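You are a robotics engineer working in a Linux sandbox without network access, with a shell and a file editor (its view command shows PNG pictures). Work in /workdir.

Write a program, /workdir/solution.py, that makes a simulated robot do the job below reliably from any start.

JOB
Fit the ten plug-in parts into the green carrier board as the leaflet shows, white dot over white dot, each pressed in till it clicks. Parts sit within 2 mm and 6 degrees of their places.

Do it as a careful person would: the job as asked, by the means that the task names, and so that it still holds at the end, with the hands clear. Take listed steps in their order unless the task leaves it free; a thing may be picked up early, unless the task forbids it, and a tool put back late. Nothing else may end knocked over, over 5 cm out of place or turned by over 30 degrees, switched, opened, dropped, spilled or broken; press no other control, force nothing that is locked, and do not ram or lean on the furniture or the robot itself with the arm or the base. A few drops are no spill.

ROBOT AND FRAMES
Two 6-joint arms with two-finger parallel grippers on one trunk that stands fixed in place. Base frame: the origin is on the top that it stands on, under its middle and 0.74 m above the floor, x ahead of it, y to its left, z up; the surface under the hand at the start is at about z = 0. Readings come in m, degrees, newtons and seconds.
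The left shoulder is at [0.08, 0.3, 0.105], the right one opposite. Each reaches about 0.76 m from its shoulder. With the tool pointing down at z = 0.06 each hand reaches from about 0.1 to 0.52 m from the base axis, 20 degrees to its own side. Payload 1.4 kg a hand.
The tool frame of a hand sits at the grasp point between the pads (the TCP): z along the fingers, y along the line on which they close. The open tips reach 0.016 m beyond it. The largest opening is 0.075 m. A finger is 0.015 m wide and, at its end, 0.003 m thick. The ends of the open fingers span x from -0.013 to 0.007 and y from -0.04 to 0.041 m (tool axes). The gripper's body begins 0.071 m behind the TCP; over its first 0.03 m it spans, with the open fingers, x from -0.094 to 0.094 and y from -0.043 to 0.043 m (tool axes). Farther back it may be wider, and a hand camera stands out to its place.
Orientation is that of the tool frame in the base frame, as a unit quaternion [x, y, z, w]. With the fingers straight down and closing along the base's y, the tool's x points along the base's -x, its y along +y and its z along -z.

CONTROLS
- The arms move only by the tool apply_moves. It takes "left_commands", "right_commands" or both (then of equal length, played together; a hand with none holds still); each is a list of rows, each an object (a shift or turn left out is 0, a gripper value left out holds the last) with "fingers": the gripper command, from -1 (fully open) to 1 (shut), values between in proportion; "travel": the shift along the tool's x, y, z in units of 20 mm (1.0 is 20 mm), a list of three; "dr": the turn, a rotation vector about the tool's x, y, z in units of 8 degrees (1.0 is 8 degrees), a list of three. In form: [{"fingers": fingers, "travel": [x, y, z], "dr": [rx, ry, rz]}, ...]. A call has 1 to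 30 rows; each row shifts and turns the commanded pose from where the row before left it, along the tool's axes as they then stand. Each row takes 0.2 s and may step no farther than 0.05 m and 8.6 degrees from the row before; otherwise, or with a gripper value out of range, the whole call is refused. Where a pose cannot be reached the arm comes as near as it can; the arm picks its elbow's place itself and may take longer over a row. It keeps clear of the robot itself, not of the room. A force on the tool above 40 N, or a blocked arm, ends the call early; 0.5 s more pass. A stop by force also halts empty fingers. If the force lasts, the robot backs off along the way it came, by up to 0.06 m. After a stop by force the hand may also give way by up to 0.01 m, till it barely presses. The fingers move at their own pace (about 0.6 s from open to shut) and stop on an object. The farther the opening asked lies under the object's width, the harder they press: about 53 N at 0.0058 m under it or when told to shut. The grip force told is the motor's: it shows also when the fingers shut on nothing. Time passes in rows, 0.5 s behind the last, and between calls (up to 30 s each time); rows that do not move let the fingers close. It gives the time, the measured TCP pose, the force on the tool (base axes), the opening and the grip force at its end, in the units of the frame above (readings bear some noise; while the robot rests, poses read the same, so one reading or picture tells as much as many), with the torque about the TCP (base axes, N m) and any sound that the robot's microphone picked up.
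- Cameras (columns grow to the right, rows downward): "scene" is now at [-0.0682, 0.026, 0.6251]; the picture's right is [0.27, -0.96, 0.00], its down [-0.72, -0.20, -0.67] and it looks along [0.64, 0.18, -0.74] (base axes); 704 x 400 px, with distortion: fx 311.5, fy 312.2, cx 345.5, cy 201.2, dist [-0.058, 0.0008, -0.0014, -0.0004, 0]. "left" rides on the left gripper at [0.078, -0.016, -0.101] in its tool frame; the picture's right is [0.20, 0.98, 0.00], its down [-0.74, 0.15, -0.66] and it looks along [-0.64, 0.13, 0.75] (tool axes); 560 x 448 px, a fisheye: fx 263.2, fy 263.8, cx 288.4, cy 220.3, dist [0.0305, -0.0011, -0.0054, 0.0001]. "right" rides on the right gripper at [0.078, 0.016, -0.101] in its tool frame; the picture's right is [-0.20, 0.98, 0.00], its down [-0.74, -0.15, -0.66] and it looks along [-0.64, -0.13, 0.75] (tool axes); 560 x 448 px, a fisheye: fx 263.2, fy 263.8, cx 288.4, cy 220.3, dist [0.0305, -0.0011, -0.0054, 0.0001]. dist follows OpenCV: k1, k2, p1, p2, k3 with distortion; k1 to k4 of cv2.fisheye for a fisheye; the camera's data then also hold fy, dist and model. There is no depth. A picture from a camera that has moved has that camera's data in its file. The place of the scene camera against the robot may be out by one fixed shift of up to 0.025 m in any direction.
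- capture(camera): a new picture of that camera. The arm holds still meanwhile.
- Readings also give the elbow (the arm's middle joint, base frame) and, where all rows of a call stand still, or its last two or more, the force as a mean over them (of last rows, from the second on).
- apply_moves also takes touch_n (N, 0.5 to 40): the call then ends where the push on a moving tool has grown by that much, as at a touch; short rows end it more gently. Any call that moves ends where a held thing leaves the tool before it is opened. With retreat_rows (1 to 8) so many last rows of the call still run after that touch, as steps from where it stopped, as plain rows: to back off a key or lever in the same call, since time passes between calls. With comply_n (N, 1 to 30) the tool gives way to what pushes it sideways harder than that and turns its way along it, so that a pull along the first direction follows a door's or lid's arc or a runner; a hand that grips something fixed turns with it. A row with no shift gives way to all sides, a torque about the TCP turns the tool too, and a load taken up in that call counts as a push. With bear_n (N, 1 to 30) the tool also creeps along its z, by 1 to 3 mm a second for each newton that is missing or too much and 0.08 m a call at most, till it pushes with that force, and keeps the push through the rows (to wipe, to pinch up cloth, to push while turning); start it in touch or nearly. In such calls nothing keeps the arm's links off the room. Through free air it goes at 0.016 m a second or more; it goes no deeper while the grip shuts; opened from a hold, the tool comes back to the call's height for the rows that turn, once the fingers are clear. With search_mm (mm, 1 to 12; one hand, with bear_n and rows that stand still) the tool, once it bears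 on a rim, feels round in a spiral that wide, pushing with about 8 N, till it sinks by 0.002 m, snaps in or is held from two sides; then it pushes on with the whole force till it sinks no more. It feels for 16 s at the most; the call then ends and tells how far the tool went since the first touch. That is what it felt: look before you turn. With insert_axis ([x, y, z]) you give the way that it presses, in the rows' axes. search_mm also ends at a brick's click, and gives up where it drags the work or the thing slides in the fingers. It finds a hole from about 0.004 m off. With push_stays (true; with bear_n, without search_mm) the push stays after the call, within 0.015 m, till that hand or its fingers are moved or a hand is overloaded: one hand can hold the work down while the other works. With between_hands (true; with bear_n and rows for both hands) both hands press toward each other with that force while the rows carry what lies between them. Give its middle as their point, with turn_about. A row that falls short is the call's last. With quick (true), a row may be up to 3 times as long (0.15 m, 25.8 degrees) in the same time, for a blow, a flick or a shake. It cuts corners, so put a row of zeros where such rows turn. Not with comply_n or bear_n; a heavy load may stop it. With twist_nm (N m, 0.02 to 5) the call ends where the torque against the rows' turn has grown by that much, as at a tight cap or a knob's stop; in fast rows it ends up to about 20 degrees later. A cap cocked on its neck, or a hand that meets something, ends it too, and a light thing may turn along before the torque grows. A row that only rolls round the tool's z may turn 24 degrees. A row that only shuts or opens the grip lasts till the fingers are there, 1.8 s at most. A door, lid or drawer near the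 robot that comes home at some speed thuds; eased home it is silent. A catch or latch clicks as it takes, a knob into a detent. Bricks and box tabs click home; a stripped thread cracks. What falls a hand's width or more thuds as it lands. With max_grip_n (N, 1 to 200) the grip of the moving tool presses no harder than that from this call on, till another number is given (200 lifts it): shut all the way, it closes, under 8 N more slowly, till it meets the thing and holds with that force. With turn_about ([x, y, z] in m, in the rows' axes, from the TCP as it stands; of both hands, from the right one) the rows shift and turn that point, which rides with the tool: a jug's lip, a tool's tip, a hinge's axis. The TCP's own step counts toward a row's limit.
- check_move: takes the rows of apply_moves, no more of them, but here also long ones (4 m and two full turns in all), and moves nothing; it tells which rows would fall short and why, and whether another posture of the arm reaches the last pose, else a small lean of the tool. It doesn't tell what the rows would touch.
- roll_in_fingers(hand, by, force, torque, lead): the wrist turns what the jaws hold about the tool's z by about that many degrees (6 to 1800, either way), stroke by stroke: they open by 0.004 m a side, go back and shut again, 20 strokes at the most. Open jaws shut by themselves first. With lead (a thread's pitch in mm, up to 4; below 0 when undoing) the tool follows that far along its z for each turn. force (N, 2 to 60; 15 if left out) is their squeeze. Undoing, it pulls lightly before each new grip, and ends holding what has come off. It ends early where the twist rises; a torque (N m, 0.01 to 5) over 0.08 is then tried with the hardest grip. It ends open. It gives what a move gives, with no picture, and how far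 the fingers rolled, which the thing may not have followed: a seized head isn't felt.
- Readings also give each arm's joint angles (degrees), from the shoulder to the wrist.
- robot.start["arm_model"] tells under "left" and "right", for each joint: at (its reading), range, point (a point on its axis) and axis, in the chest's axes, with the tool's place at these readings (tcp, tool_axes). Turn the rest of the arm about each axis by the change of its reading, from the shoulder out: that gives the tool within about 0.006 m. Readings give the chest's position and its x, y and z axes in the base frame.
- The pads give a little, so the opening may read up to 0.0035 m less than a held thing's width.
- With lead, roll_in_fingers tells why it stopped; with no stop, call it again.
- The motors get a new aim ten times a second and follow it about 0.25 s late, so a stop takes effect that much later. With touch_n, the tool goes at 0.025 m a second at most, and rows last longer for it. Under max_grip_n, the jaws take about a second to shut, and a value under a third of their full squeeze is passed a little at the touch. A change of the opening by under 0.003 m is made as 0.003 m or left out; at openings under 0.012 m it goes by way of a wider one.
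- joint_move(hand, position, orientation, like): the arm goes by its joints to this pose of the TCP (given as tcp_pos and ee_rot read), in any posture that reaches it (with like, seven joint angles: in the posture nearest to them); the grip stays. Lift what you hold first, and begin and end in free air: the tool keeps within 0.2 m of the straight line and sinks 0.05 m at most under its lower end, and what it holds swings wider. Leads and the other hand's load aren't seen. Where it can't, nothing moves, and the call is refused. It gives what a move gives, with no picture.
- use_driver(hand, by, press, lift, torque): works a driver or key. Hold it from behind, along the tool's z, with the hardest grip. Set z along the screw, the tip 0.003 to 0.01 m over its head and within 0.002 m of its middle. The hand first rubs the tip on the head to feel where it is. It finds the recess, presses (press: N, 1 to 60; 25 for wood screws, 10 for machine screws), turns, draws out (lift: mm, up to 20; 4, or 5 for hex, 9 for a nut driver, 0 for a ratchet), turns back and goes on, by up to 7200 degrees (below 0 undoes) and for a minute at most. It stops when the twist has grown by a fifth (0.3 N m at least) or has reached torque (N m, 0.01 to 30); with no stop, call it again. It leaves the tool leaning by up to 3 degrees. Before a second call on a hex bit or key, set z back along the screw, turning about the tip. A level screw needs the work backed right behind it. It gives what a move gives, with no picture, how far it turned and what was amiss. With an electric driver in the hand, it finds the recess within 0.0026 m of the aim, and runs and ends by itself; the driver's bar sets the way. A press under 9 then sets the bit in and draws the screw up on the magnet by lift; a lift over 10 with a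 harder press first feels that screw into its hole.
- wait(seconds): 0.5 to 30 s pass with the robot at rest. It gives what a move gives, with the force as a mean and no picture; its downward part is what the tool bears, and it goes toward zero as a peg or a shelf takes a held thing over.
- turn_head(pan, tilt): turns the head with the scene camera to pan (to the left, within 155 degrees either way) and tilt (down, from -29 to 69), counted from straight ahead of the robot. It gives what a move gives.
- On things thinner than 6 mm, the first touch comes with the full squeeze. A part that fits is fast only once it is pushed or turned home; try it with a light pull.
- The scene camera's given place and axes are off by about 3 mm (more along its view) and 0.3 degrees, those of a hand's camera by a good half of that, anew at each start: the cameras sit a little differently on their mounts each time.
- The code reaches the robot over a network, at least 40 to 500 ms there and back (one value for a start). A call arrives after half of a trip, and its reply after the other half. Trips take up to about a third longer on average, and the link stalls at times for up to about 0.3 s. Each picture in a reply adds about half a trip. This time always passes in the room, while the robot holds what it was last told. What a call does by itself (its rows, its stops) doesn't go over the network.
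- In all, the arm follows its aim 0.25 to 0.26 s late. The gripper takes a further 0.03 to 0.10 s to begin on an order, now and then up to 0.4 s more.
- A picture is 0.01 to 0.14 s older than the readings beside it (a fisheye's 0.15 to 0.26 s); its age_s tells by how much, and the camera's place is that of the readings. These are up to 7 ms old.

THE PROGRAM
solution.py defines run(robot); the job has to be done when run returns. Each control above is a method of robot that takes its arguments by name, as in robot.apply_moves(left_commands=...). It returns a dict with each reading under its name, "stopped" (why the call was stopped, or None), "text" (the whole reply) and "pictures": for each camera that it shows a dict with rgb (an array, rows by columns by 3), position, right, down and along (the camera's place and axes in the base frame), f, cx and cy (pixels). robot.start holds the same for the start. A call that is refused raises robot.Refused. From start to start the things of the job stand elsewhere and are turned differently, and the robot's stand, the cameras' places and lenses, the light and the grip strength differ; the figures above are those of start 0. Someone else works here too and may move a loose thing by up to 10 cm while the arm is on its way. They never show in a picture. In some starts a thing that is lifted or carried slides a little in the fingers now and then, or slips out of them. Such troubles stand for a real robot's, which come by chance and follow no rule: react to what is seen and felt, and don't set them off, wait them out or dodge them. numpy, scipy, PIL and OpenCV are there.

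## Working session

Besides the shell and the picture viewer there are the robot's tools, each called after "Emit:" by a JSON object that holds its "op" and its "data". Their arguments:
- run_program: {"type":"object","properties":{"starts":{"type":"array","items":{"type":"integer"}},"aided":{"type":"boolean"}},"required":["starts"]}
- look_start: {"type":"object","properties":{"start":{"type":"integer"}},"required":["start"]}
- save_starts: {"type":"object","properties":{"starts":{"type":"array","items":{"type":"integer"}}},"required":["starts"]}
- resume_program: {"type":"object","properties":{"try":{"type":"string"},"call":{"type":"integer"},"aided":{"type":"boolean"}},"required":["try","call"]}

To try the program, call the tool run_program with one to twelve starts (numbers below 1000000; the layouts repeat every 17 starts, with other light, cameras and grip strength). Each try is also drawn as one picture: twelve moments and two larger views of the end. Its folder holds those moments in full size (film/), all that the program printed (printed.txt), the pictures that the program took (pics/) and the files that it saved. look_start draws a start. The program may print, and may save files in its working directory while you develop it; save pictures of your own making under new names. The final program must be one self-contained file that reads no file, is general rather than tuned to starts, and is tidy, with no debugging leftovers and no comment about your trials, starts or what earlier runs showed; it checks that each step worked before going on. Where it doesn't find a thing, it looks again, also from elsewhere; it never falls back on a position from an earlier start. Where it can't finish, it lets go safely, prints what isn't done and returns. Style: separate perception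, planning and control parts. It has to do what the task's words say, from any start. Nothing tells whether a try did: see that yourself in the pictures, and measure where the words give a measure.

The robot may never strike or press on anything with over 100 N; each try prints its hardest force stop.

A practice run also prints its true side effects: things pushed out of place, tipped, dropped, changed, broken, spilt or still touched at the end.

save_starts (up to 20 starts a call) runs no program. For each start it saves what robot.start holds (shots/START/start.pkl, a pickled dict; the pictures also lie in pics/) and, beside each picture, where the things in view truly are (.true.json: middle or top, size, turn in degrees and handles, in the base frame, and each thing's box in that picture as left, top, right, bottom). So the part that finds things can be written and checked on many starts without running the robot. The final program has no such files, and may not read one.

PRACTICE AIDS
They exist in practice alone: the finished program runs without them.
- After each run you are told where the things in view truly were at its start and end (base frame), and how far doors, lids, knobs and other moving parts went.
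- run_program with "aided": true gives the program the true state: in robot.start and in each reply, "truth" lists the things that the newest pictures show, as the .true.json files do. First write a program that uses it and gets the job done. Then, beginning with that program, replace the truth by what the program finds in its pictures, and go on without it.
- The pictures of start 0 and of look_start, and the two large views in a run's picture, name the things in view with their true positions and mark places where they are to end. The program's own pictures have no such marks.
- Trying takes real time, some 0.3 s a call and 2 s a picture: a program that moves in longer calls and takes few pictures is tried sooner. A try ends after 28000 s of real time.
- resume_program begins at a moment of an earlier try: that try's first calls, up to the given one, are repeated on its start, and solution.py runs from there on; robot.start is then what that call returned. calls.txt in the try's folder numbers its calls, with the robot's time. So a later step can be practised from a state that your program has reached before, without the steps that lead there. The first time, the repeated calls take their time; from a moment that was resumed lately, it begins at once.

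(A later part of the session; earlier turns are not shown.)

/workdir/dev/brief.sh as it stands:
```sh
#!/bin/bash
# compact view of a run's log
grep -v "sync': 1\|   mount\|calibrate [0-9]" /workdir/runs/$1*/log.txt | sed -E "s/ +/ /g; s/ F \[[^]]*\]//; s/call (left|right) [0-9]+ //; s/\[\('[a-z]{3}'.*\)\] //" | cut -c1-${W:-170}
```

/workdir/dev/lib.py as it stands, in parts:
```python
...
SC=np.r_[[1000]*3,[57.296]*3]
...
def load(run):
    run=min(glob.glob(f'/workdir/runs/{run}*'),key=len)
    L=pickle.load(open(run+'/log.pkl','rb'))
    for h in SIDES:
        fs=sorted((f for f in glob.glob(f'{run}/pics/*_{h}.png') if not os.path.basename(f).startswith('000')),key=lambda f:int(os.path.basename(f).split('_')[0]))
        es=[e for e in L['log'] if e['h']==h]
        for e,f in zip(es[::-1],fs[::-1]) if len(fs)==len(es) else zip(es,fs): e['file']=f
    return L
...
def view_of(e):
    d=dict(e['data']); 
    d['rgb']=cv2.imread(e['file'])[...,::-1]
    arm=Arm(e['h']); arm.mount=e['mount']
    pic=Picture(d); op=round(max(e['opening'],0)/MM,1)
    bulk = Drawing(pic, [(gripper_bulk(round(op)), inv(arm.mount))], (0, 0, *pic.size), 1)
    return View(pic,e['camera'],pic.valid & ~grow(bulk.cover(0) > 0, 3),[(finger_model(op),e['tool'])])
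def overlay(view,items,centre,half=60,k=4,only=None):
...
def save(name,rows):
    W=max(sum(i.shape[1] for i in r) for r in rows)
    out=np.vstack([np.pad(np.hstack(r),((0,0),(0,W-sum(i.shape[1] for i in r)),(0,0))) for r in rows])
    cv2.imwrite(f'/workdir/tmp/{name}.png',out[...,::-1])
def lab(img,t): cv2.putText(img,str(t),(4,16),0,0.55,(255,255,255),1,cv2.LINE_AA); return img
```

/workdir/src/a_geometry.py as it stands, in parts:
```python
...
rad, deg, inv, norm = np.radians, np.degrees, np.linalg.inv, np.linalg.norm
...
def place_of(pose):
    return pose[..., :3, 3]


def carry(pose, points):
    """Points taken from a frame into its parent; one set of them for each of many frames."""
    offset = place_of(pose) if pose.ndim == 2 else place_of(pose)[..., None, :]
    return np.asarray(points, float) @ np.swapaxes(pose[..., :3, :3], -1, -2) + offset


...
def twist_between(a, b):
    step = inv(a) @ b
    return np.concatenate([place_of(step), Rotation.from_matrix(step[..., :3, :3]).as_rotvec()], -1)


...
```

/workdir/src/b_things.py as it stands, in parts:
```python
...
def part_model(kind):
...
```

```bash
cd /workdir/dev && W=190 bash brief.sh 037_start130 | awk '/===== [012] /{f=1} /===== 3 /{f=0} f' | grep -v "bear_n.*w [0-9.]* $" | cut -c1-170 | sed -n 1,100p
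```

```text
[27 83s] ===== 0 driver [159.3 250.8 10.4]
[27 83s] plan left 1.0 w 15.20 pitch 0 cant 0 final
[35 112s] seen exactly driver 0.85 [159.8 248.7 0. ] y166.9 whole | vs truth [-0. 1. -1.] yaw -0 tilt 0/0
[35 112s] plan left 1.0 w 15.20 pitch 0 cant 0 final
[40 119s] grasped w 14.00 N 51.70 off [-1.2 0.5 0.2 -0.3 -0.3 -0.1]
[42 120s] in hand p 0.82 [0.2 0.3 0.1] | vs truth [ 0. 1. -0.] yaw -0 tilt 0/2
[47 131s] socket b 0.91 [ 0.6 1. -0.5] same (0.72, -1, 0) OFF [1.3, -0.9, 18.8, -0.6, -0.4, -0.3]
[52 138s] LANDED aimed [0. 0.] by readings [ 0.5 0.3 0.1 -1.8 0.9 -0. ] 4 [0.7, 0.2, -2] [-0.2, -0.0, -1]
[54 140s] socket b 0.92 [ 0.8 2.1 -1.7] same (0.69, -1, 0) OFF [-0.1, 0.0, 0.2, -1.8, 0.8, -0.0]
[55 143s] {'bear_n': 20} [311.7 161.4 46.9] w 14.00 heard: snap
[57 144s] socket b 0.91 [ 0.2 0.9 -0.7] same (0.7, -1, 0) OFF [-0.5, 0.2, -0.6, -1.2, 0.6, -0.0]
[60 148s] ===== 1 driver [361.4 -66.3 10.4]
[60 148s] plan right 0.0 w 15.20 pitch 0 cant 0 [120. -80. 0.] y120.0 up [0. 0. 1.]
[82 212s] calibrated right [ 0.79 1.01 -0.01 0.07 2.62 0.08] [ 76.2 17. -99.7]
[87 223s] seen exactly driver 0.87 [358.3 -69.7 0. ] y148.5 whole | vs truth [-1. 0. -1.] yaw -1 tilt 0/0
[87 223s] plan right 0.0 w 15.20 pitch 0 cant 0 [120. -80. 0.] y120.0 up [0. 0. 1.]
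[94 232s] grasped w 14.00 N 52.30 off [-0.3 0.9 -0.9 -0.1 -0.1 -0.1]
[96 234s] in hand p 0.81 [-0.3 0.1 -0.1] | vs truth [-1. 0. 0.] yaw -0 tilt 0/0
[99 241s] in hand same (0.9, 0, 0) | vs truth [-2. 2. 1.] yaw 0 tilt 0/0
[104 247s] ===== 1 driver [120. -80. 10.4]
[104 247s] plan left 1.0 w 15.20 pitch 0 cant 0 final
[113 273s] seen exactly driver 0.77 [117. -82.4 -0. ] y119.4 whole | vs truth [-4. 1. -1.] yaw -1 tilt 0/0
[113 273s] seen fuse -9.05 [ 134.1 -165.2 0. ] y75.0 whole | vs truth [-266. -507. 5.] yaw 109 tilt 0/90
[113 273s] plan left 1.0 w 15.20 pitch 0 cant 0 final
[120 282s] grasped w 14.00 N 52.60 off [-0.3 -1.2 1.4 0.1 0.1 0.1]
[122 284s] in hand p 0.67 [0.2 0.3 0.1] | vs truth [-4. 1. 0.] yaw -1 tilt 0/1
[128 296s] socket b 0.92 [ 0.4 0.4 -0.4] same (0.81, 0, 0) OFF [0.9, -0.7, 20.0, -0.3, -0.0, -0.2]
[135 305s] LANDED aimed [0. 0.] by readings [ 0.3 -1.3 3.9 -1.5 0.9 -0.3] 6 [-0.2, 1.2, -1] [0.1, 0.4, -1]
[137 306s] socket b 0.92 [ 0.7 1.7 -1.4] same (0.84, 0, 0) OFF [-0.3, -1.9, 4.1, -1.7, 0.8, -0.2]
[140 313s] miss [-0.1 -2.9 0. ] drift [-0.3 -1.9 0. ]
[143 316s] socket b 0.92 [ 0.9 1.5 -0.6] same (0.79, 0, 0) OFF [-1.4, -0.1, 15.3, -0.4, 0.1, 0.0]
[149 323s] LANDED aimed [0.16 0.95] by readings [-0.8 1.3 0.8 -1.6 1.1 -0.1] 5 [0.1, -0.1, -3] [0.1, -0.3, -1]
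[151 325s] socket b 0.92 [ 0.9 1. -1.3] same (0.75, 0, 1) OFF [-0.4, 2.0, -0.1, -1.4, 0.8, -0.1]
[154 332s] miss [ 0.5 -1.4 0. ] drift [-0.6 1. 0. ]
[157 334s] socket b 0.92 [ 0.2 1.8 -0.4] same (0.78, 0, 0) OFF [0.3, -1.5, 15.9, -0.5, 0.0, -0.4]
[167 346s] LANDED aimed [0.29 0.29] by readings [ 1.4 1.6 11. -0.5 0.4 -0.2] 8 [0.4, 0.4, -2] [-0.0, 0.1, -2]
[169 348s] socket b 0.92 [ 0.2 1.8 -1.3] same (0.78, 0, 1) OFF [1.2, 1.6, 11.6, -0.6, 0.3, -0.1]
[170 349s] miss [0.4 4.9 0. ] drift [0.9 1.3 0. ]
[173 352s] socket b 0.92 [ 0.6 1.2 -0.3] same (0.79, 0, 0) OFF [-1.0, 0.3, 16.2, -0.5, -0.1, 0.3]
[181 362s] LANDED aimed [-0. -0.1] by readings [-0.3 0.1 3.5 -1.1 0.8 -0.1] 7 [1.4, -0.9, -2] [0.2, -0.1, 0]
[183 364s] socket b 0.92 [ 0.6 1.4 -1.3] same (0.77, 0, 0) OFF [-0.3, 0.2, 4.0, -1.1, 0.7, -0.0]
[186 370s] miss [-0.1 -0.9 0. ] drift [-0.3 0.3 0. ]
[189 373s] socket b 0.92 [ 1.4 0.8 -0.5] same (0.74, 0, 1) OFF [-0.7, -0.2, 16.7, -0.4, -0.2, 0.0]
[196 382s] LANDED aimed [0.07 0.06] by readings [-1. 0.4 4.5 -1.1 0.8 -0.1] 6 [1.4, 1.1, -1] [0.3, 0.0, -1]
[198 384s] socket b 0.92 [ 0.8 1.3 -1.1] same (0.72, 0, 1) OFF [-0.3, 0.0, 4.7, -1.1, 0.7, -0.1]
[201 391s] miss [-0.2 -0.7 0. ] drift [-0.4 -0. 0. ]
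[204 393s] socket b 0.92 [ 0.5 1.3 -0.4] same (0.75, 0, 1) OFF [-1.7, -0.5, 15.2, -0.6, -0.0, 0.1]
[208 399s] LANDED aimed [0.12 0.29] by readings [ 0.9 0.8 3. -1.2 0.3 0. ] 3 [0.6, 0.4, -3] [-0.3, -0.1, -2]
[210 401s] socket b 0.92 [ 0.8 1.5 -1.2] same (0.74, 1, 1) OFF [0.4, 0.8, 2.8, -1.1, 0.2, 0.2]
[213 407s] miss [ 0.8 -0.9 0. ] drift [0.3 0.6 0. ]
[216 410s] socket b 0.92 [-0.2 1.1 -0.4] same (0.73, 0, 1) OFF [0.1, -0.3, 16.7, -0.5, -0.0, -0.1]
[226 421s] LANDED aimed [0.06 0.23] by readings [ 0.8 2.1 11.1 -0.5 0.5 -0.1] 8 [0.6, 0.8, -2] [0.3, 0.6, -2]
[228 423s] socket b 0.92 [ 0.9 1.3 -1.3] same (0.72, 1, 1) OFF [-0.1, 1.8, 11.6, -0.6, 0.5, 0.1]
[229 425s] miss [-0.9 5.1 0. ] drift [-0.2 1.5 0. ]
[229 425s] trouble: the part doesn't go in
[234 434s] in hand same (0.73, 0, 1) | vs truth [ 2. 2. -2.] yaw 0 tilt 1/10
[239 440s] SETBACK the part doesn't go in
[239 440s] ===== 1 driver [320. 320. 10.6]
[239 440s] plan left 6.0 w 15.00 pitch 0 cant 0 final
[244 449s] seen driver 0.87 [154.3 355.5 -0. ] y135.0 whole | vs truth [ 0. 0. -1.] yaw 4 tilt 0/0
[244 449s] seen exactly driver 0.89 [317.4 317.9 -0. ] y-90.6 whole | vs truth [ 0. -0. -1.] yaw 0 tilt 0/0
[244 449s] plan left 6.0 w 15.00 pitch 0 cant 0 final
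[249 455s] grasped w 14.00 N 51.70 off [-0.6 -0.9 0.2 -0. 0. 0.2]
[251 457s] in hand p 0.73 [-0.1 -0.1 -0. ] | vs truth [-0. 1. -0.] yaw 1 tilt 0/0
[256 468s] socket b 0.85 [ 1.5 -0.5 0. ] same (0.92, 0, 0) OFF [-1.9, 1.2, 18.9, -0.0, 0.1, 0.1]
[266 480s] LANDED aimed [0. 0.] by readings [-1.2 1.2 1.3 -1.2 1.3 0.1] 8 [0.5, 0.4, -2] [1.7, -0.3, 1]
[268 481s] socket b 0.85 [ 0.8 0.6 -0.9] same (0.84, 0, 0) OFF [-0.2, 0.0, 1.2, -1.3, 1.3, -0.1]
[269 485s] {'bear_n': 20} [310.6 116.4 47.7] w 14.00 heard: snap
[271 486s] socket b 0.86 [ 0.7 0.3 -0.3] same (0.77, 0, 0) OFF [-0.1, 0.1, 0.5, -0.5, 0.7, -0.2]
[274 490s] ===== 2 driver [154.3 355.5 10.4]
[274 490s] plan left 7.0 w 15.00 pitch 0 cant 0 [320. 320. 0.] y90.0 up [0. 0. 1.]
[279 499s] seen exactly driver 0.85 [154.7 356.5 -0. ] y131.1 whole | vs truth [ 1. 2. -1.] yaw 0 tilt 0/0
[279 499s] plan left 7.0 w 15.00 pitch 0 cant 0 [320. 320. 0.] y90.0 up [0. 0. 1.]
[284 506s] grasped w 14.00 N 52.20 off [ 0. -0.1 0.1 -0.2 -0.3 -0.1]
[286 508s] in hand p 0.75 [-0.4 0. -0.2] | vs truth [-0. 2. -0.] yaw 0 tilt 0/0
[289 513s] in hand same (0.91, 0, 0) | vs truth [-0. 0. -1.] yaw 0 tilt 0/0
[294 519s] ===== 2 driver [320. 320. 10.4]
[294 519s] plan left 6.0 w 15.00 pitch 0 cant 0 final
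[300 532s] seen exactly driver 0.86 [320. 322.5 0. ] y90.2 whole | vs truth [ 1. 2. -1.] yaw 0 tilt 0/0
[300 532s] plan left 6.0 w 15.00 pitch 0 cant 0 final
[305 539s] grasped w 14.00 N 52.30 off [-0.7 0.7 0.4 -0.2 0.1 -0.2]
[307 540s] in hand p 0.78 [ 0.3 -0.1 0.2] | vs truth [ 1. 3. -0.] yaw 0 tilt 0/1
[313 556s] socket b 0.86 [ 0.6 -0.3 0.2] same (0.9, 0, 0) OFF [-1.3, 1.8, 19.9, -0.4, 0.1, 0.2]
[318 562s] LANDED aimed [0. 0.] by readings [ 0.4 0.8 3.9 -0.7 0.9 0.2] 4 [0.8, 0.7, -1] [0.1, -0.3, -1]
[320 564s] socket b 0.85 [ 1.3 0.2 -1. ] same (0.88, 0, 0) OFF [-0.3, 0.7, 4.6, -0.7, 0.8, 0.2]
[321 566s] miss [-1. 0.5 0. ] drift [-0.3 0.7 0. ]
[324 568s] socket b 0.86 [ 0.9 0.3 -0.3] same (0.9, 0, 0) OFF [-0.5, 0.1, 14.8, -0.6, 0.5, -0.1]
[332 578s] LANDED aimed [ 0.14 -0.33] by readings [-1. -0.1 2.4 -0.9 1.1 0.3] 7 [-0.9, 0.5, -1] [0.4, 0.1, 0]
[334 580s] socket b 0.86 [ 1.4 0.2 -1. ] same (0.82, 0, 0) OFF [-0.7, -0.0, 2.0, -0.9, 0.9, 0.3]
[335 583s] {'bear_n': 20} [310.2 70.1 47.9] w 14.00 heard: snap
[337 584s] socket b 0.86 [ 0.4 -0.2 -0. ] same (0.76, 0, 0) OFF [-0.6, 0.0, 1.1, -0.4, 0.5, 0.3]
[343 596s] seen exactly regulator 0.82 [106.7 191.8 0. ] y-161.9 whole | vs truth [ 1. 2. -0.] yaw 0 tilt 0/0
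```

```bash
cd /workdir/dev && W=190 bash brief.sh 037_start130 | awk -F'[][ ]' '$2>=135 && $2<=200' | grep "bear_n"; cat > t1.py <<'EOF'
from lib import *
L=load('037_start130'); rows=[]
for e in L['log']:
    if e.get('tag')=='socket' and 125<e['n']<230:
        t=min((t for t in e['truth'] if 'driver' in t['name']),key=lambda t:norm(np.subtract(t['centre'],place_of(e['pose']))))
        print(e['n'],t['centre'],t['yaw'],t['tilt'],(twist_between(e['seat'],e['pose'])*SC).round(1))
        if e['n'] in (128,137,143,151,157,169,183,198): 
            rows.append(lab(overlay(view_of(e),[(part_model('driver'),e['pose'])],carry(e['pose'],(0,0,0.008)),50,3)[0],e['n']))
save('t1',[rows[:4],rows[4:]])
EOF
python t1.py
```

```text
[136 306s] {'bear_n': 12} [309.9 115.9 52.9] w 14.00 
[138 310s] {'bear_n': 20} [309.4 115.9 52.3] w 14.00 
[139 312s] {'bear_n': 30} [309.2 117.4 48.9] w 14.00 
[150 325s] {'bear_n': 12} [314.1 115.8 46.9] w 14.00 
[152 328s] {'bear_n': 20} [314.1 116.1 46.6] w 14.00 
[153 331s] {'bear_n': 30} [312.1 116.9 44.6] w 14.00 
[168 348s] {'bear_n': 12} [317.4 116.2 52.8] w 14.00 
[182 364s] {'bear_n': 12} [312.6 116.3 50.9] w 14.00 
[184 367s] {'bear_n': 20} [312. 116.1 50.6] w 14.00 
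[185 369s] {'bear_n': 30} [311.1 117.5 47.5] w 14.00 
[197 384s] {'bear_n': 12} [313.5 116.4 49.8] w 14.00 
[199 387s] {'bear_n': 20} [313.1 116.1 49.1] w 14.00 
[200 389s] {'bear_n': 30} [311.6 117.4 47.4] w 14.00 
128 [0.309, 0.115, 0.05] -90.0 1 [ 0.9 -0.7 20.  -0.3 -0.  -0.2]
137 [0.308, 0.116, 0.034] -90.0 2 [-0.3 -1.9  4.1 -1.7  0.8 -0.2]
143 [0.31, 0.117, 0.045] -90.0 7 [-1.4 -0.1 15.3 -0.4  0.1  0. ]
151 [0.312, 0.116, 0.03] -90.0 8 [-0.4  2.  -0.1 -1.4  0.8 -0.1]
157 [0.312, 0.116, 0.04] -90.0 7 [ 0.3 -1.5 15.9 -0.5  0.  -0.4]
169 [0.315, 0.115, 0.035] -90.0 7 [ 1.2  1.6 11.6 -0.6  0.3 -0.1]
173 [0.31, 0.117, 0.046] -90.0 7 [-1.   0.3 16.2 -0.5 -0.1  0.3]
183 [0.31, 0.116, 0.034] -90.0 7 [-0.3  0.2  4.  -1.1  0.7 -0. ]
189 [0.31, 0.117, 0.045] -90.0 10 [-0.7 -0.2 16.7 -0.4 -0.2  0. ]
198 [0.311, 0.116, 0.033] -90.0 11 [-0.3  0.   4.7 -1.1  0.7 -0.1]
204 [0.311, 0.118, 0.043] -90.0 10 [-1.7 -0.5 15.2 -0.6 -0.   0.1]
210 [0.312, 0.116, 0.03] -90.0 10 [ 0.4  0.8  2.8 -1.1  0.2  0.2]
216 [0.313, 0.117, 0.041] -90.0 10 [ 0.1 -0.3 16.7 -0.5 -0.  -0.1]
228 [0.315, 0.117, 0.036] -90.0 9 [-0.1  1.8 11.6 -0.6  0.5  0.1]
```

View /workdir/tmp/t1.png

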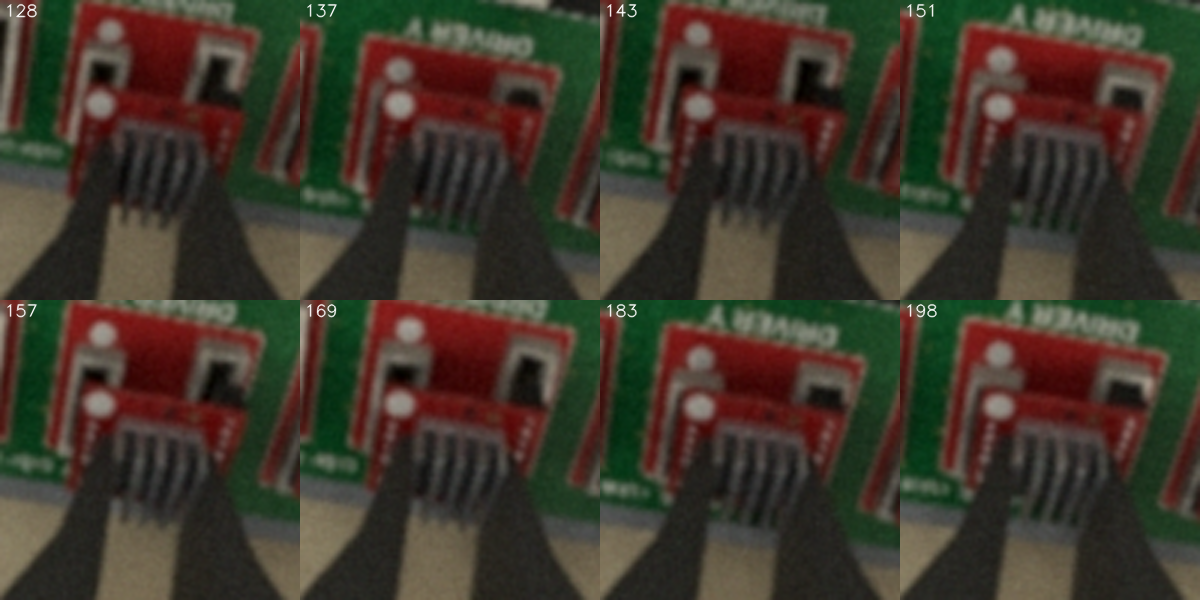

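```bash
cd /workdir; wc -l src/*; cat src/g_job.py
```

```text
    14 src/0_head.py
    80 src/a_geometry.py
    86 src/a_kinematics.py
    91 src/b_solids.py
   207 src/b_things.py
   260 src/c_render.py
   241 src/d_views.py
   272 src/d_z_finding.py
   180 src/e_room.py
   278 src/e_z_plans.py
   235 src/f_control.py
   472 src/g_job.py
  2416 total
# =============================================================================
# CONTROL: looking round
# =============================================================================

PARK = rad(-80), 0.22, 0.15       # swing, reach and height of an idle hand
HEAD_TILT = 56
BENCH_HALF_WIDTH = 0.53           # parts are sought this far to either side of the board
CLOSE_LOOK = 0.9 * MM             # the size of a pixel from which a part can be placed exactly


class Workplace:
    """Keeps the world's model up with what the cameras show, and takes the hands through that world."""

    def __init__(self, robot):
        self.robot, self.hands = robot, {name: Hand(robot, name) for name in SIDES}
        self.scene_shift, self.world, self.calibration, self.sought = np.zeros(3), None, None, None
        # Besides plain setbacks, an odd picture may defeat the reckoning. The job goes on after either.
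        self.mishaps = Setback, robot.Refused, ValueError, LookupError, ArithmeticError, cv2.error

    # ---- moving about

    def other(self, hand):
        return next(other for other in self.hands.values() if other is not hand)

    def room(self, hand, but=None, free_place=None):
        """What a hand must keep clear of while the other one is parked."""
        other = self.other(hand).arm
        return Room(hand.arm, self.world.blocks(but, free_place), arm_rods(other, other.posture(*PARK)))

    def way(self, hand, joints, opening=None, grip=None):
        """A clear path to some joint angles."""
        if not hand.aim_known:
            hand.sync()
        load = carry(grip.held, grip.part.model.outline) if grip else np.zeros((0, 3))
        path = route(self.room(hand, grip and grip.part), hand.joints, joints, max(hand.opening, opening or 0), load)
        if path is None:
            raise Setback("there is no clear way")
        return path

    def travel(self, hand, joints, opening=None):
        hand.follow(self.way(hand, joints, opening), opening)

    def park(self, hand):
        if not hand.parked:
            self.travel(hand, hand.arm.posture(*PARK))
            hand.parked = True

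    def use(self, name):
        """A hand that is ready to work, with the other one out of its way."""
        hand = self.hands[name]
        self.park(self.other(hand))
        if not hand.calibrated:
            self.calibrate(hand)
        return hand

    def use_nearest(self, point):
        return self.use(min(self.hands.values(), key=lambda hand: (hand.blind, norm(hand.arm.foot - point))).name)

    # ---- getting to know the place

    def scene_view(self, data, joints):
        picture = Picture(data)
        view = View(picture, shift(*self.scene_shift) @ picture.given, picture.valid)
        arms = [rod for hand, q in zip(self.hands.values(), joints) for rod in arm_rods(hand.arm, q)]
        return View(picture, view.camera, ~outline_mask(view, rods=arms))

    def hand_view(self, hand):
        view = hand.view()
        rods = arm_rods(hand.arm, hand.joints)[:1] + arm_rods(self.other(hand).arm, self.other(hand).joints)
        return View(view.picture, view.camera, view.usable & ~outline_mask(view, rods=rods), view.props)

    def scene_shot(self, pan):
        self.robot.turn_head(pan=pan, tilt=HEAD_TILT)
        return self.robot.capture(camera="scene")["pictures"]["scene"], [hand.joints for hand in self.hands.values()]

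    def set_up(self):
        """Draws the hands back, finds the board and the leaflet, calibrates an arm and looks for the parts."""
        shots = [(self.robot.start["pictures"]["scene"], [hand.joints for hand in self.hands.values()])]
        for hand in self.hands.values():
            hand.sync()
            back = hand.arm.posture(hand.joints[0], *PARK[1:], hand.joints[5])
            hand.follow([*span(hand.joints, back, rad(5))[1:], *span(back, hand.arm.posture(*PARK), rad(6))[1:]])
            hand.parked = True
        board, leaflet = NO_FIT, None
        for pan in (0, 35, -35):
            shots.insert(0, self.scene_shot(pan))
            views = [self.scene_view(*shot) for shot in shots]
            board, leaflet = max(board, find_board(views[0]), key=agreement_of), find_leaflet(views)
            if board.pose is not None and leaflet is not None:
                break
        else:
            raise Setback("the board or the leaflet isn't to be seen")
        seen_at = place_of(board.pose)
        self.world = World(spin(Z, heading(board.pose), (*seen_at[:2], BOARD_HEIGHT)), leaflet)
        self.calibration = Calibration(dict(zip((hand.arm for hand in self.hands.values()), shots[-1][1])), self.world.board)
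        self.use_nearest(seen_at)
        self.scene_shift = place_of(self.world.board) - seen_at
        views = [self.scene_view(*shot) for shot in shots]
        corrected = find_leaflet(views)
        self.world.leaflet = leaflet if corrected is None else corrected
        note("set up", self.world.board, self.scene_shift, self.world.leaflet)  # DEBUG
        for view in reversed(views):
            self.observe(view)

    def views_round(self, hand, point, distance, count):
        """A hand's views of a point from several sides."""
        joints, costs = viewpoints(self.room(hand), point, distance, 0.04)
        joints = joints[costs < costs.min(initial=np.inf) + 0.7]
        chosen = list(joints[spread_out(joints * (2, 2, 2, 1.5, 1.5, 1), count)])
        while chosen:
            with suppress(Setback):
                self.travel(hand, chosen.pop(int(norm(chosen - hand.joints, axis=1).argmin())), 0.05)
                yield hand.view()

    def calibrate(self, hand):
        """Looks at the board from several sides, to learn the arm's errors and the camera's place on the hand."""
        arm, mounts = hand.arm, []
        for view in self.views_round(hand, place_of(self.world.board), 0.21, 6):
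            doubt = 0.045 if len(self.calibration.sightings[arm]) < 2 else 0.015
            board = fit_board(view, self.world.board, doubt, riders=self.world.riders())
            if board.pose is not None:
                note("calibrate", board.agreement, twist_between(self.world.board, board.pose))  # DEBUG
                self.calibration.add(arm, hand.joints, inv(view.camera) @ board.pose)
                self.world.board = self.calibration.board
                mounts.append(fit_fingers(view, [(board_model(), board.pose)]))
                note("   mount", mounts[-1].agreement, place_of(mounts[-1].pose))  # DEBUG
        if len(mounts) < 2:
            hand.blind = self.other(hand).calibrated
            raise Setback(f"the {hand.name} hand's camera doesn't see the board")
        mounts = [place_of(mount.pose) for mount in mounts if mount.agreement > 0.75]
        if mounts:
            arm.mount = frame(arm.mount[:3, :3], np.median(mounts, 0))
        self.calibration.solve()
        self.world.board, hand.calibrated = self.calibration.board, True
        note("calibrated", hand.name, deg(arm.joint_errors), place_of(arm.mount))  # DEBUG

    # ---- keeping track of the loose parts

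    def observe(self, view, focus=None):
        """Brings the list of loose parts up to date with a view. The part in focus is placed exactly, or struck off."""
        world = self.world
        hidden, seen = grow(outline_mask(view, world.fixed_blocks() + ROBOT_BLOCKS, ROBOT_RODS) | view.covered(), 2), []
        for blob in find_blobs(view, hidden):
            near = [part for part in world.loose + world.lost if part not in seen and norm((part.middle - blob.middle)[:2]) < 0.025]
            part = min(near, key=lambda part: (part in world.lost, norm(part.middle - blob.middle)), default=Part())
            refuted = part in world.lost and part.certainty == GLIMPSED and not blob.whole
            if refuted or abs(blob.middle[Y] - world.board[Y, 3]) > BENCH_HALF_WIDTH:
                continue
            sharper = blob.whole and (part.certainty < SEEN or (focus is None and blob.pixel_size < 0.5 * part.pixel_size))
            if part is focus or part not in world.loose:
                if not self.identify(blob, part, part is focus):
                    continue
            elif sharper:
                self.identify(blob, part, False)
            seen.append(part)
        if focus is not None and focus not in seen:
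            world.lose(focus)
        world.lost = [part for part in world.lost if part not in seen]
        world.loose = seen + [part for part in world.loose if part not in seen and not view.shows_bare(part.middle, hidden)]
        listed(self, view)  # DEBUG

    def identify(self, blob, part, exactly):
        """Tells whether a patch is one of the parts that are still wanted, and if so notes it."""
        best = self.pinpoint(blob, part) if exactly else blob.recognise(set(self.world.wanted_kinds()))[0]
        identified(self, blob, best, exactly)  # DEBUG
        clear = best.score > (0.48 if blob.view.picture.fisheye else 0.25)
        certainty = CERTAIN if exactly else GLIMPSED if not blob.whole else SEEN if clear else UNCLEAR
        enough = best.score > (0.1 if blob.whole and not exactly and part.certainty < SEEN else 0.5)
        if enough:
            part.see(best.kind, best.pose, blob.pixel_size, certainty)
        return enough

    def pinpoint(self, blob, part):
        """The exact pose of what a patch shows: the part that is expected, another one, or one that has tumbled."""
        fixtures, good = self.world.fixtures(), 0.75
        best = blob.pinpoint([blob.recall(part.kind, part.pose), *distinct(blob.recognise([part.kind]), 5, 0.2)], fixtures)
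        if best.score < good:
            best = max(best, blob.pinpoint(distinct(blob.recognise(set(self.world.wanted_kinds())), 5, 0.2), fixtures), key=score_of)
        if best.score < good and blob.pixel_size < CLOSE_LOOK:
            best = max(best, blob.pinpoint(distinct(blob.recognise_fallen(self.sought), 10, 0.2), fixtures, True), key=score_of)
        return best

    def inspect(self, point, distance, focus=None):
        """Looks at a point with whichever hand sees it best."""
        options = [(cost + norm(hand.arm.foot - point), name, joints) for name, hand in self.hands.items() if not hand.blind
                   for joints, cost in zip(*(best[:3] for best in viewpoints(self.room(hand), point, distance, 0.012)))]
        for _, name, joints in sorted(options, key=lambda option: option[0]):
            with suppress(Setback):
                self.travel(self.use(name), joints, FULL_OPENING)
                return self.observe(self.hand_view(self.hands[name]), focus)
        if focus is not None:
            self.world.lose(focus)

    def survey(self, pan):
        for hand in self.hands.values():
            self.park(hand)
        self.observe(self.scene_view(*self.scene_shot(pan)))

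    def search_board(self, kind, near):
        """Looks from several sides for a part that has fallen onto the board, and again round the spot that it seems to be at."""
        world = self.world
        point = carry(world.board, np.clip(carry(inv(world.board), near), (-0.1, -0.07, 0), (0.1, 0.07, 0)))
        for _ in range(3):
            views = [placed_by_board(view, world) for view in self.views_round(self.use_nearest(point), point, 0.16, 4)]
            pose = StraySearch([view for view in views if view], world, kind).best()
            strayed(self, [view for view in views if view], kind, pose)  # DEBUG
            if pose is None:
                return
            aimed_at, point = point, carry(pose, part_model(kind).middle)
            if norm((point - aimed_at)[:2]) < 0.035:
                return world.add_stray(kind, pose)

    def searches(self, kind, near):
        """Ever wider looks for a part, one after another."""
        def closer_looks(kinds, certainty):
            for part in sorted(self.world.loose, key=lambda part: (part.kind != kind, part.certainty, norm(part.middle - near))):
                if part in self.world.loose and part.kind in kinds and part.certainty <= certainty:
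                    yield partial(self.inspect, part.middle, 0.17, part)

        if kind in self.world.fallen_kinds:
            yield partial(self.inspect, near, 0.2)
            yield from closer_looks(SYMMETRY, UNCLEAR)
            yield partial(self.search_board, kind, near)
        yield from closer_looks([kind], UNCLEAR)
        yield partial(self.survey, 0)
        yield from closer_looks([kind], UNCLEAR)
        yield partial(self.inspect, near, 0.2)
        yield from closer_looks(SYMMETRY, SEEN)
        spots = [np.array([x, y, 0.01]) for x in (0.12, 0.28, 0.44) for y in self.world.board[Y, 3] + np.linspace(-0.4, 0.4, 5)]
        for look in [partial(self.survey, 40), partial(self.survey, -40),
                     *(partial(self.inspect, spot, 0.24) for spot in sorted(spots, key=lambda spot: norm(spot - near)))]:
            yield look
            yield from closer_looks(SYMMETRY, SEEN)
        yield partial(self.search_board, kind, place_of(self.world.board))

    def find(self, kind, near):
        """A loose part of a kind, or None. It is sought if none is known, or if one has fallen and may be in the way."""
        def known():
            return [part for part in self.world.loose if part.kind == kind and part.certainty >= SEEN]

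        self.sought = kind
        count = self.world.wanted_kinds().count(kind) if kind in self.world.fallen_kinds else 1
        for look in self.searches(kind, near):
            if len(known()) >= count or any(part.stray for part in known()):
                break
            with suppress(*self.mishaps):
                look()
        return min(known(), key=lambda part: (part.setbacks // 3, not part.stray, norm(part.middle - near)), default=None)


# =============================================================================
# CONTROL: the job
# =============================================================================

ORDER = [0, 1, 2, 3, 4, 5, 6, 9, 7, 8]    # the leaflet leaves the order of the last three free
MOST_GRASPS = 12                          # for one place
RIM = 0.0059                              # a plug that rests on its socket stands this much too high
HOVER = 0.003                             # over the rim, while the plug is lined up
MOST_LANDINGS = 7                         # for one grasp
FEEL_N, PRESS_N = 12, (20, 30)


class Job(Workplace):
    def run(self):
        with suppress(*self.mishaps):
            self.set_up()
            for place in ORDER * 2:
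                if place not in self.world.seated:
                    self.fill(place)
        for hand in self.hands.values():
            with suppress(*self.mishaps):
                self.park(hand)
        missing = [place for place in ORDER if self.world is None or place not in self.world.seated]
        print("Not fitted: " + ", ".join(PLACES[place].kind for place in missing) if missing else "All ten parts are fitted.")

    def fill(self, place):
        """Gets a part into one place of the board, by as many grasps as it takes."""
        near = place_of(self.world.seat(place))
        for _ in range(MOST_GRASPS):
            part = self.find(PLACES[place].kind, near)
            if part is None:
                return
            note("=====", place, part.kind, part.middle)  # DEBUG
            try:
                step = self.hover_over(part, place)
                self.handle(self.hands[step.hand], part, place, step)
            except self.mishaps as setback:
                note("SETBACK", told(setback))  # DEBUG
                part.setbacks += 1
            if place in self.world.seated:
                return
            near = part.middle

    def hover_over(self, part, place):
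        """Brings a hand over a part, looks at it closely and gives the step to take with it."""
        step, looks, kind = None, 0, part.kind
        while looks < 5:
            if part not in self.world.loose or part.kind != kind:
                raise Setback("the part isn't where it was seen")
            rooms = {name: self.room(hand, part, None if part.stray else place) for name, hand in self.hands.items() if not hand.blind}
            last, step = step, Journey(self.world, part, place, rooms).next_step(step)
            if looks > 1 and last and step and last[:2] != step[:2]:
                part.failed_holds[last.hand, last.number] += 1
            planned(self, part, step)  # DEBUG
            if step is None:
                if part.stray:
                    self.world.lose(part)
                if looks or part.stray:
                    break
                self.inspect(part.middle, 0.17, part)
                looks += 1
                continue
            hand = self.use(step.hand)
            hover = lookout(hand.arm, step.grasp)
            distance, angle = gap_between(hand.pose, hand.arm.true_pose(hover))
            there = looks and distance < 0.015 and angle < rad(20)
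            try:
                hand.set_opening(opening_for(rooms[step.hand], step))
                path = [] if there else self.way(hand, hover)
                if not hand.can_follow([*path, *hand.line(withdrawn(step.grasp, APPROACH * 0.7), step.grasp)]):
                    raise Setback("the arm can't get down to the part")
                if there:
                    return step
                hand.follow(path)
            except Setback as setback:
                note("   bad hold", setback)  # DEBUG
                part.bad_grasps.add((step.hand, step.number, step.variant))
                continue
            if part.stray:
                return step
            self.observe(self.hand_view(hand), part)
            looks += 1
            if part not in self.world.loose:
                part.failed_holds[step.hand, step.number] += 1
        raise Setback("there is no way to take the part")

    def handle(self, hand, part, place, step):
        """Picks a part up and plugs it in or sets it down. Whatever happens, the hand ends empty and clear."""
        grip, hand.clicked = None, False
        try:
            grip = self.pick_up(hand, part, step)
            hand.rise(APPROACH)
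            grip.check(hand.view(), self.world.fixtures())
            if step.final:
                self.plug_in(grip, step.target)
            else:
                self.set_down(grip, step.target)
        except self.mishaps as setback:
            note("   trouble:", setback)  # DEBUG
            part.failed_holds[step.hand, step.number] += 1
            if grip and grip.holds and not hand.clicked:
                self.put_back(grip, step.hold)
            raise
        finally:
            last_pose = grip.pose if grip else part.pose
            self.let_go(hand)
            if step.final and hand.clicked:
                self.world.loose.remove(part)
                self.world.seated.add(place)
            elif part.stray or (grip and not grip.set_down):
                note("   FELL", last_pose)  # DEBUG
                self.world.drop(part, last_pose)

    def let_go(self, hand):
        """Opens the fingers and draws them up; a second try follows a stop."""
        opening = hand.opening + FINGER_ROOM + 0.003
        for _ in range(2):
            with suppress(Setback):
                if not hand.aim_known:
                    hand.sync()
                hand.set_opening(opening)
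                hand.rise(APPROACH + 0.008)
                hand.view()  # DEBUG
                return

    def put_back(self, grip, hold):
        """Sets a part down on the table after a setback."""
        hand, part = grip.hand, grip.part
        hand.sync()
        hand.rise(max(BOARD_HEIGHT + APPROACH - grip.pose[Z, 3], 0.005))
        self.set_down(grip, nearest_rest(self.world, self.room(hand, part), part, hold._replace(tool=inv(grip.held)), hand.pose))

    def pick_up(self, hand, part, step):
        """Closes the fingers on a part, and gives the grip."""
        hold, opening = step.hold, hand.opening
        slack = 0.002 if part.stands else 0.006
        hand.glide(withdrawn(step.grasp, APPROACH - 0.003))
        for height in (0, 0.0025):    # fingers that are too low close on a module's wider PCB
            if hand.settle(raised(step.grasp, height), 0.0015, 3) > 0.004:
                raise Setback("the fingers don't get down to the part")
            hand.close()
            if hand.opening < hold.width + slack:
                break
            note("   wide", hand.opening * 1000)  # DEBUG
            hand.set_opening(opening)
        if not max(hold.width - slack - 0.002, 0.005) < hand.opening < hold.width + slack:
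            note("   width", hand.opening * 1000)  # DEBUG
            raise Setback("the fingers haven't closed on the part as planned")
        off = twist_between(np.eye(4), inv(hand.pose) @ raised(part.pose, height) @ hold.tool)
        grasped(self, hand, part, step, off)  # DEBUG
        return Grip(hand, part, nudge(np.eye(4), off * (1, 0, 1, 0, 1, 0)) @ inv(hold.tool))

    def bring(self, grip, target):
        """Carries a part to above a pose."""
        hand = grip.hand
        joints = hand.arm.joints_for(raised(eased(grip.tool_for(target)), APPROACH))
        if limit_margin(joints) < rad(-3):
            raise Setback("the part can't be brought there as it is held")
        hand.follow(self.way(hand, within_limits(joints, rad(0.5)), grip=grip))

    def set_down(self, grip, target):
        hand, part = grip.hand, grip.part
        self.bring(grip, target)
        with suppress(Setback):
            grip.check(hand.view(), self.world.fixtures())
        tool = eased(grip.tool_for(target))
        lowest = carry(tool @ grip.held, part.model.points)[:, Z].min()
        hand.glide(raised(tool, 0.006 - lowest))
        hand.glide(raised(tool, -0.003 - lowest))
        part.see(part.kind, target)
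        part.bad_grasps.clear()
        grip.set_down = True

    def look_at_socket(self, grip, seat):
        """The seat as the hand's camera shows it. The held part's pose is brought up to date, too."""
        view, carried = grip.hand.view(), [(grip.part.model, grip.pose)]
        board = fit_board(view, self.world.board, 0, carried, self.world.riders())
        if board.pose is None:
            board = fit_board(view, self.world.board, 0.015, carried, self.world.riders())
        if board.pose is None:
            raise Setback("the board isn't seen")
        correction = board.pose @ inv(self.world.board)
        grip.check(view, [(model, correction @ pose) for model, pose in self.world.fixtures()])
        at_socket(self, grip, board, correction @ seat)  # DEBUG
        return correction @ seat

    def plug_in(self, grip, seat):
        """Lowers the plug onto its socket till it sinks in, and presses it home."""
        hand, search = grip.hand, SocketSearch()
        self.bring(grip, seat)
        for _ in range(MOST_LANDINGS):
            self.land(grip, seat, search.aim)
            rim = inv(hand.pose) @ self.look_at_socket(grip, seat) @ shift(0, 0, RIM)
            offset = place_of(inv(rim) @ grip.held)
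            for force in PRESS_N:
                if not hand.clicked and (offset[Z] < -0.0015 or norm(offset[:2]) < 0.0007):
                    with suppress(Setback):
                        hand.bear(force, 8)
            hand.sync()
            if hand.clicked:
                self.look_at_socket(grip, seat)  # DEBUG
                return
            search.missed(grip.rests_on(rim)[:2], offset[:2] - search.aim)
            note("   miss", grip.rests_on(rim), "drift", np.r_[search.drifts[-1], 0])  # DEBUG
        raise Setback("the part doesn't go in")

    def land(self, grip, seat, offset):
        """Lines the plug up over a spot of its socket, and sets it down there with a light push."""
        hand = grip.hand
        hand.glide(raised(grip.tool_for(seat), RIM + 0.012))
        hand.sync()
        seen_seat = self.look_at_socket(grip, seat)
        goal, plug = grip.tool_for(seen_seat @ shift(*offset, RIM)), place_of(grip.held)
        hand.glide(raised(goal, HOVER + 0.001))
        hand.poise(goal, plug, HOVER)
        hand.lower(goal, plug, RIM + 0.004)
        landed(self, hand, seen_seat, grip.held, offset)  # DEBUG
        hand.bear(FEEL_N, 5)


def run(robot):
    Job(robot).run()
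```

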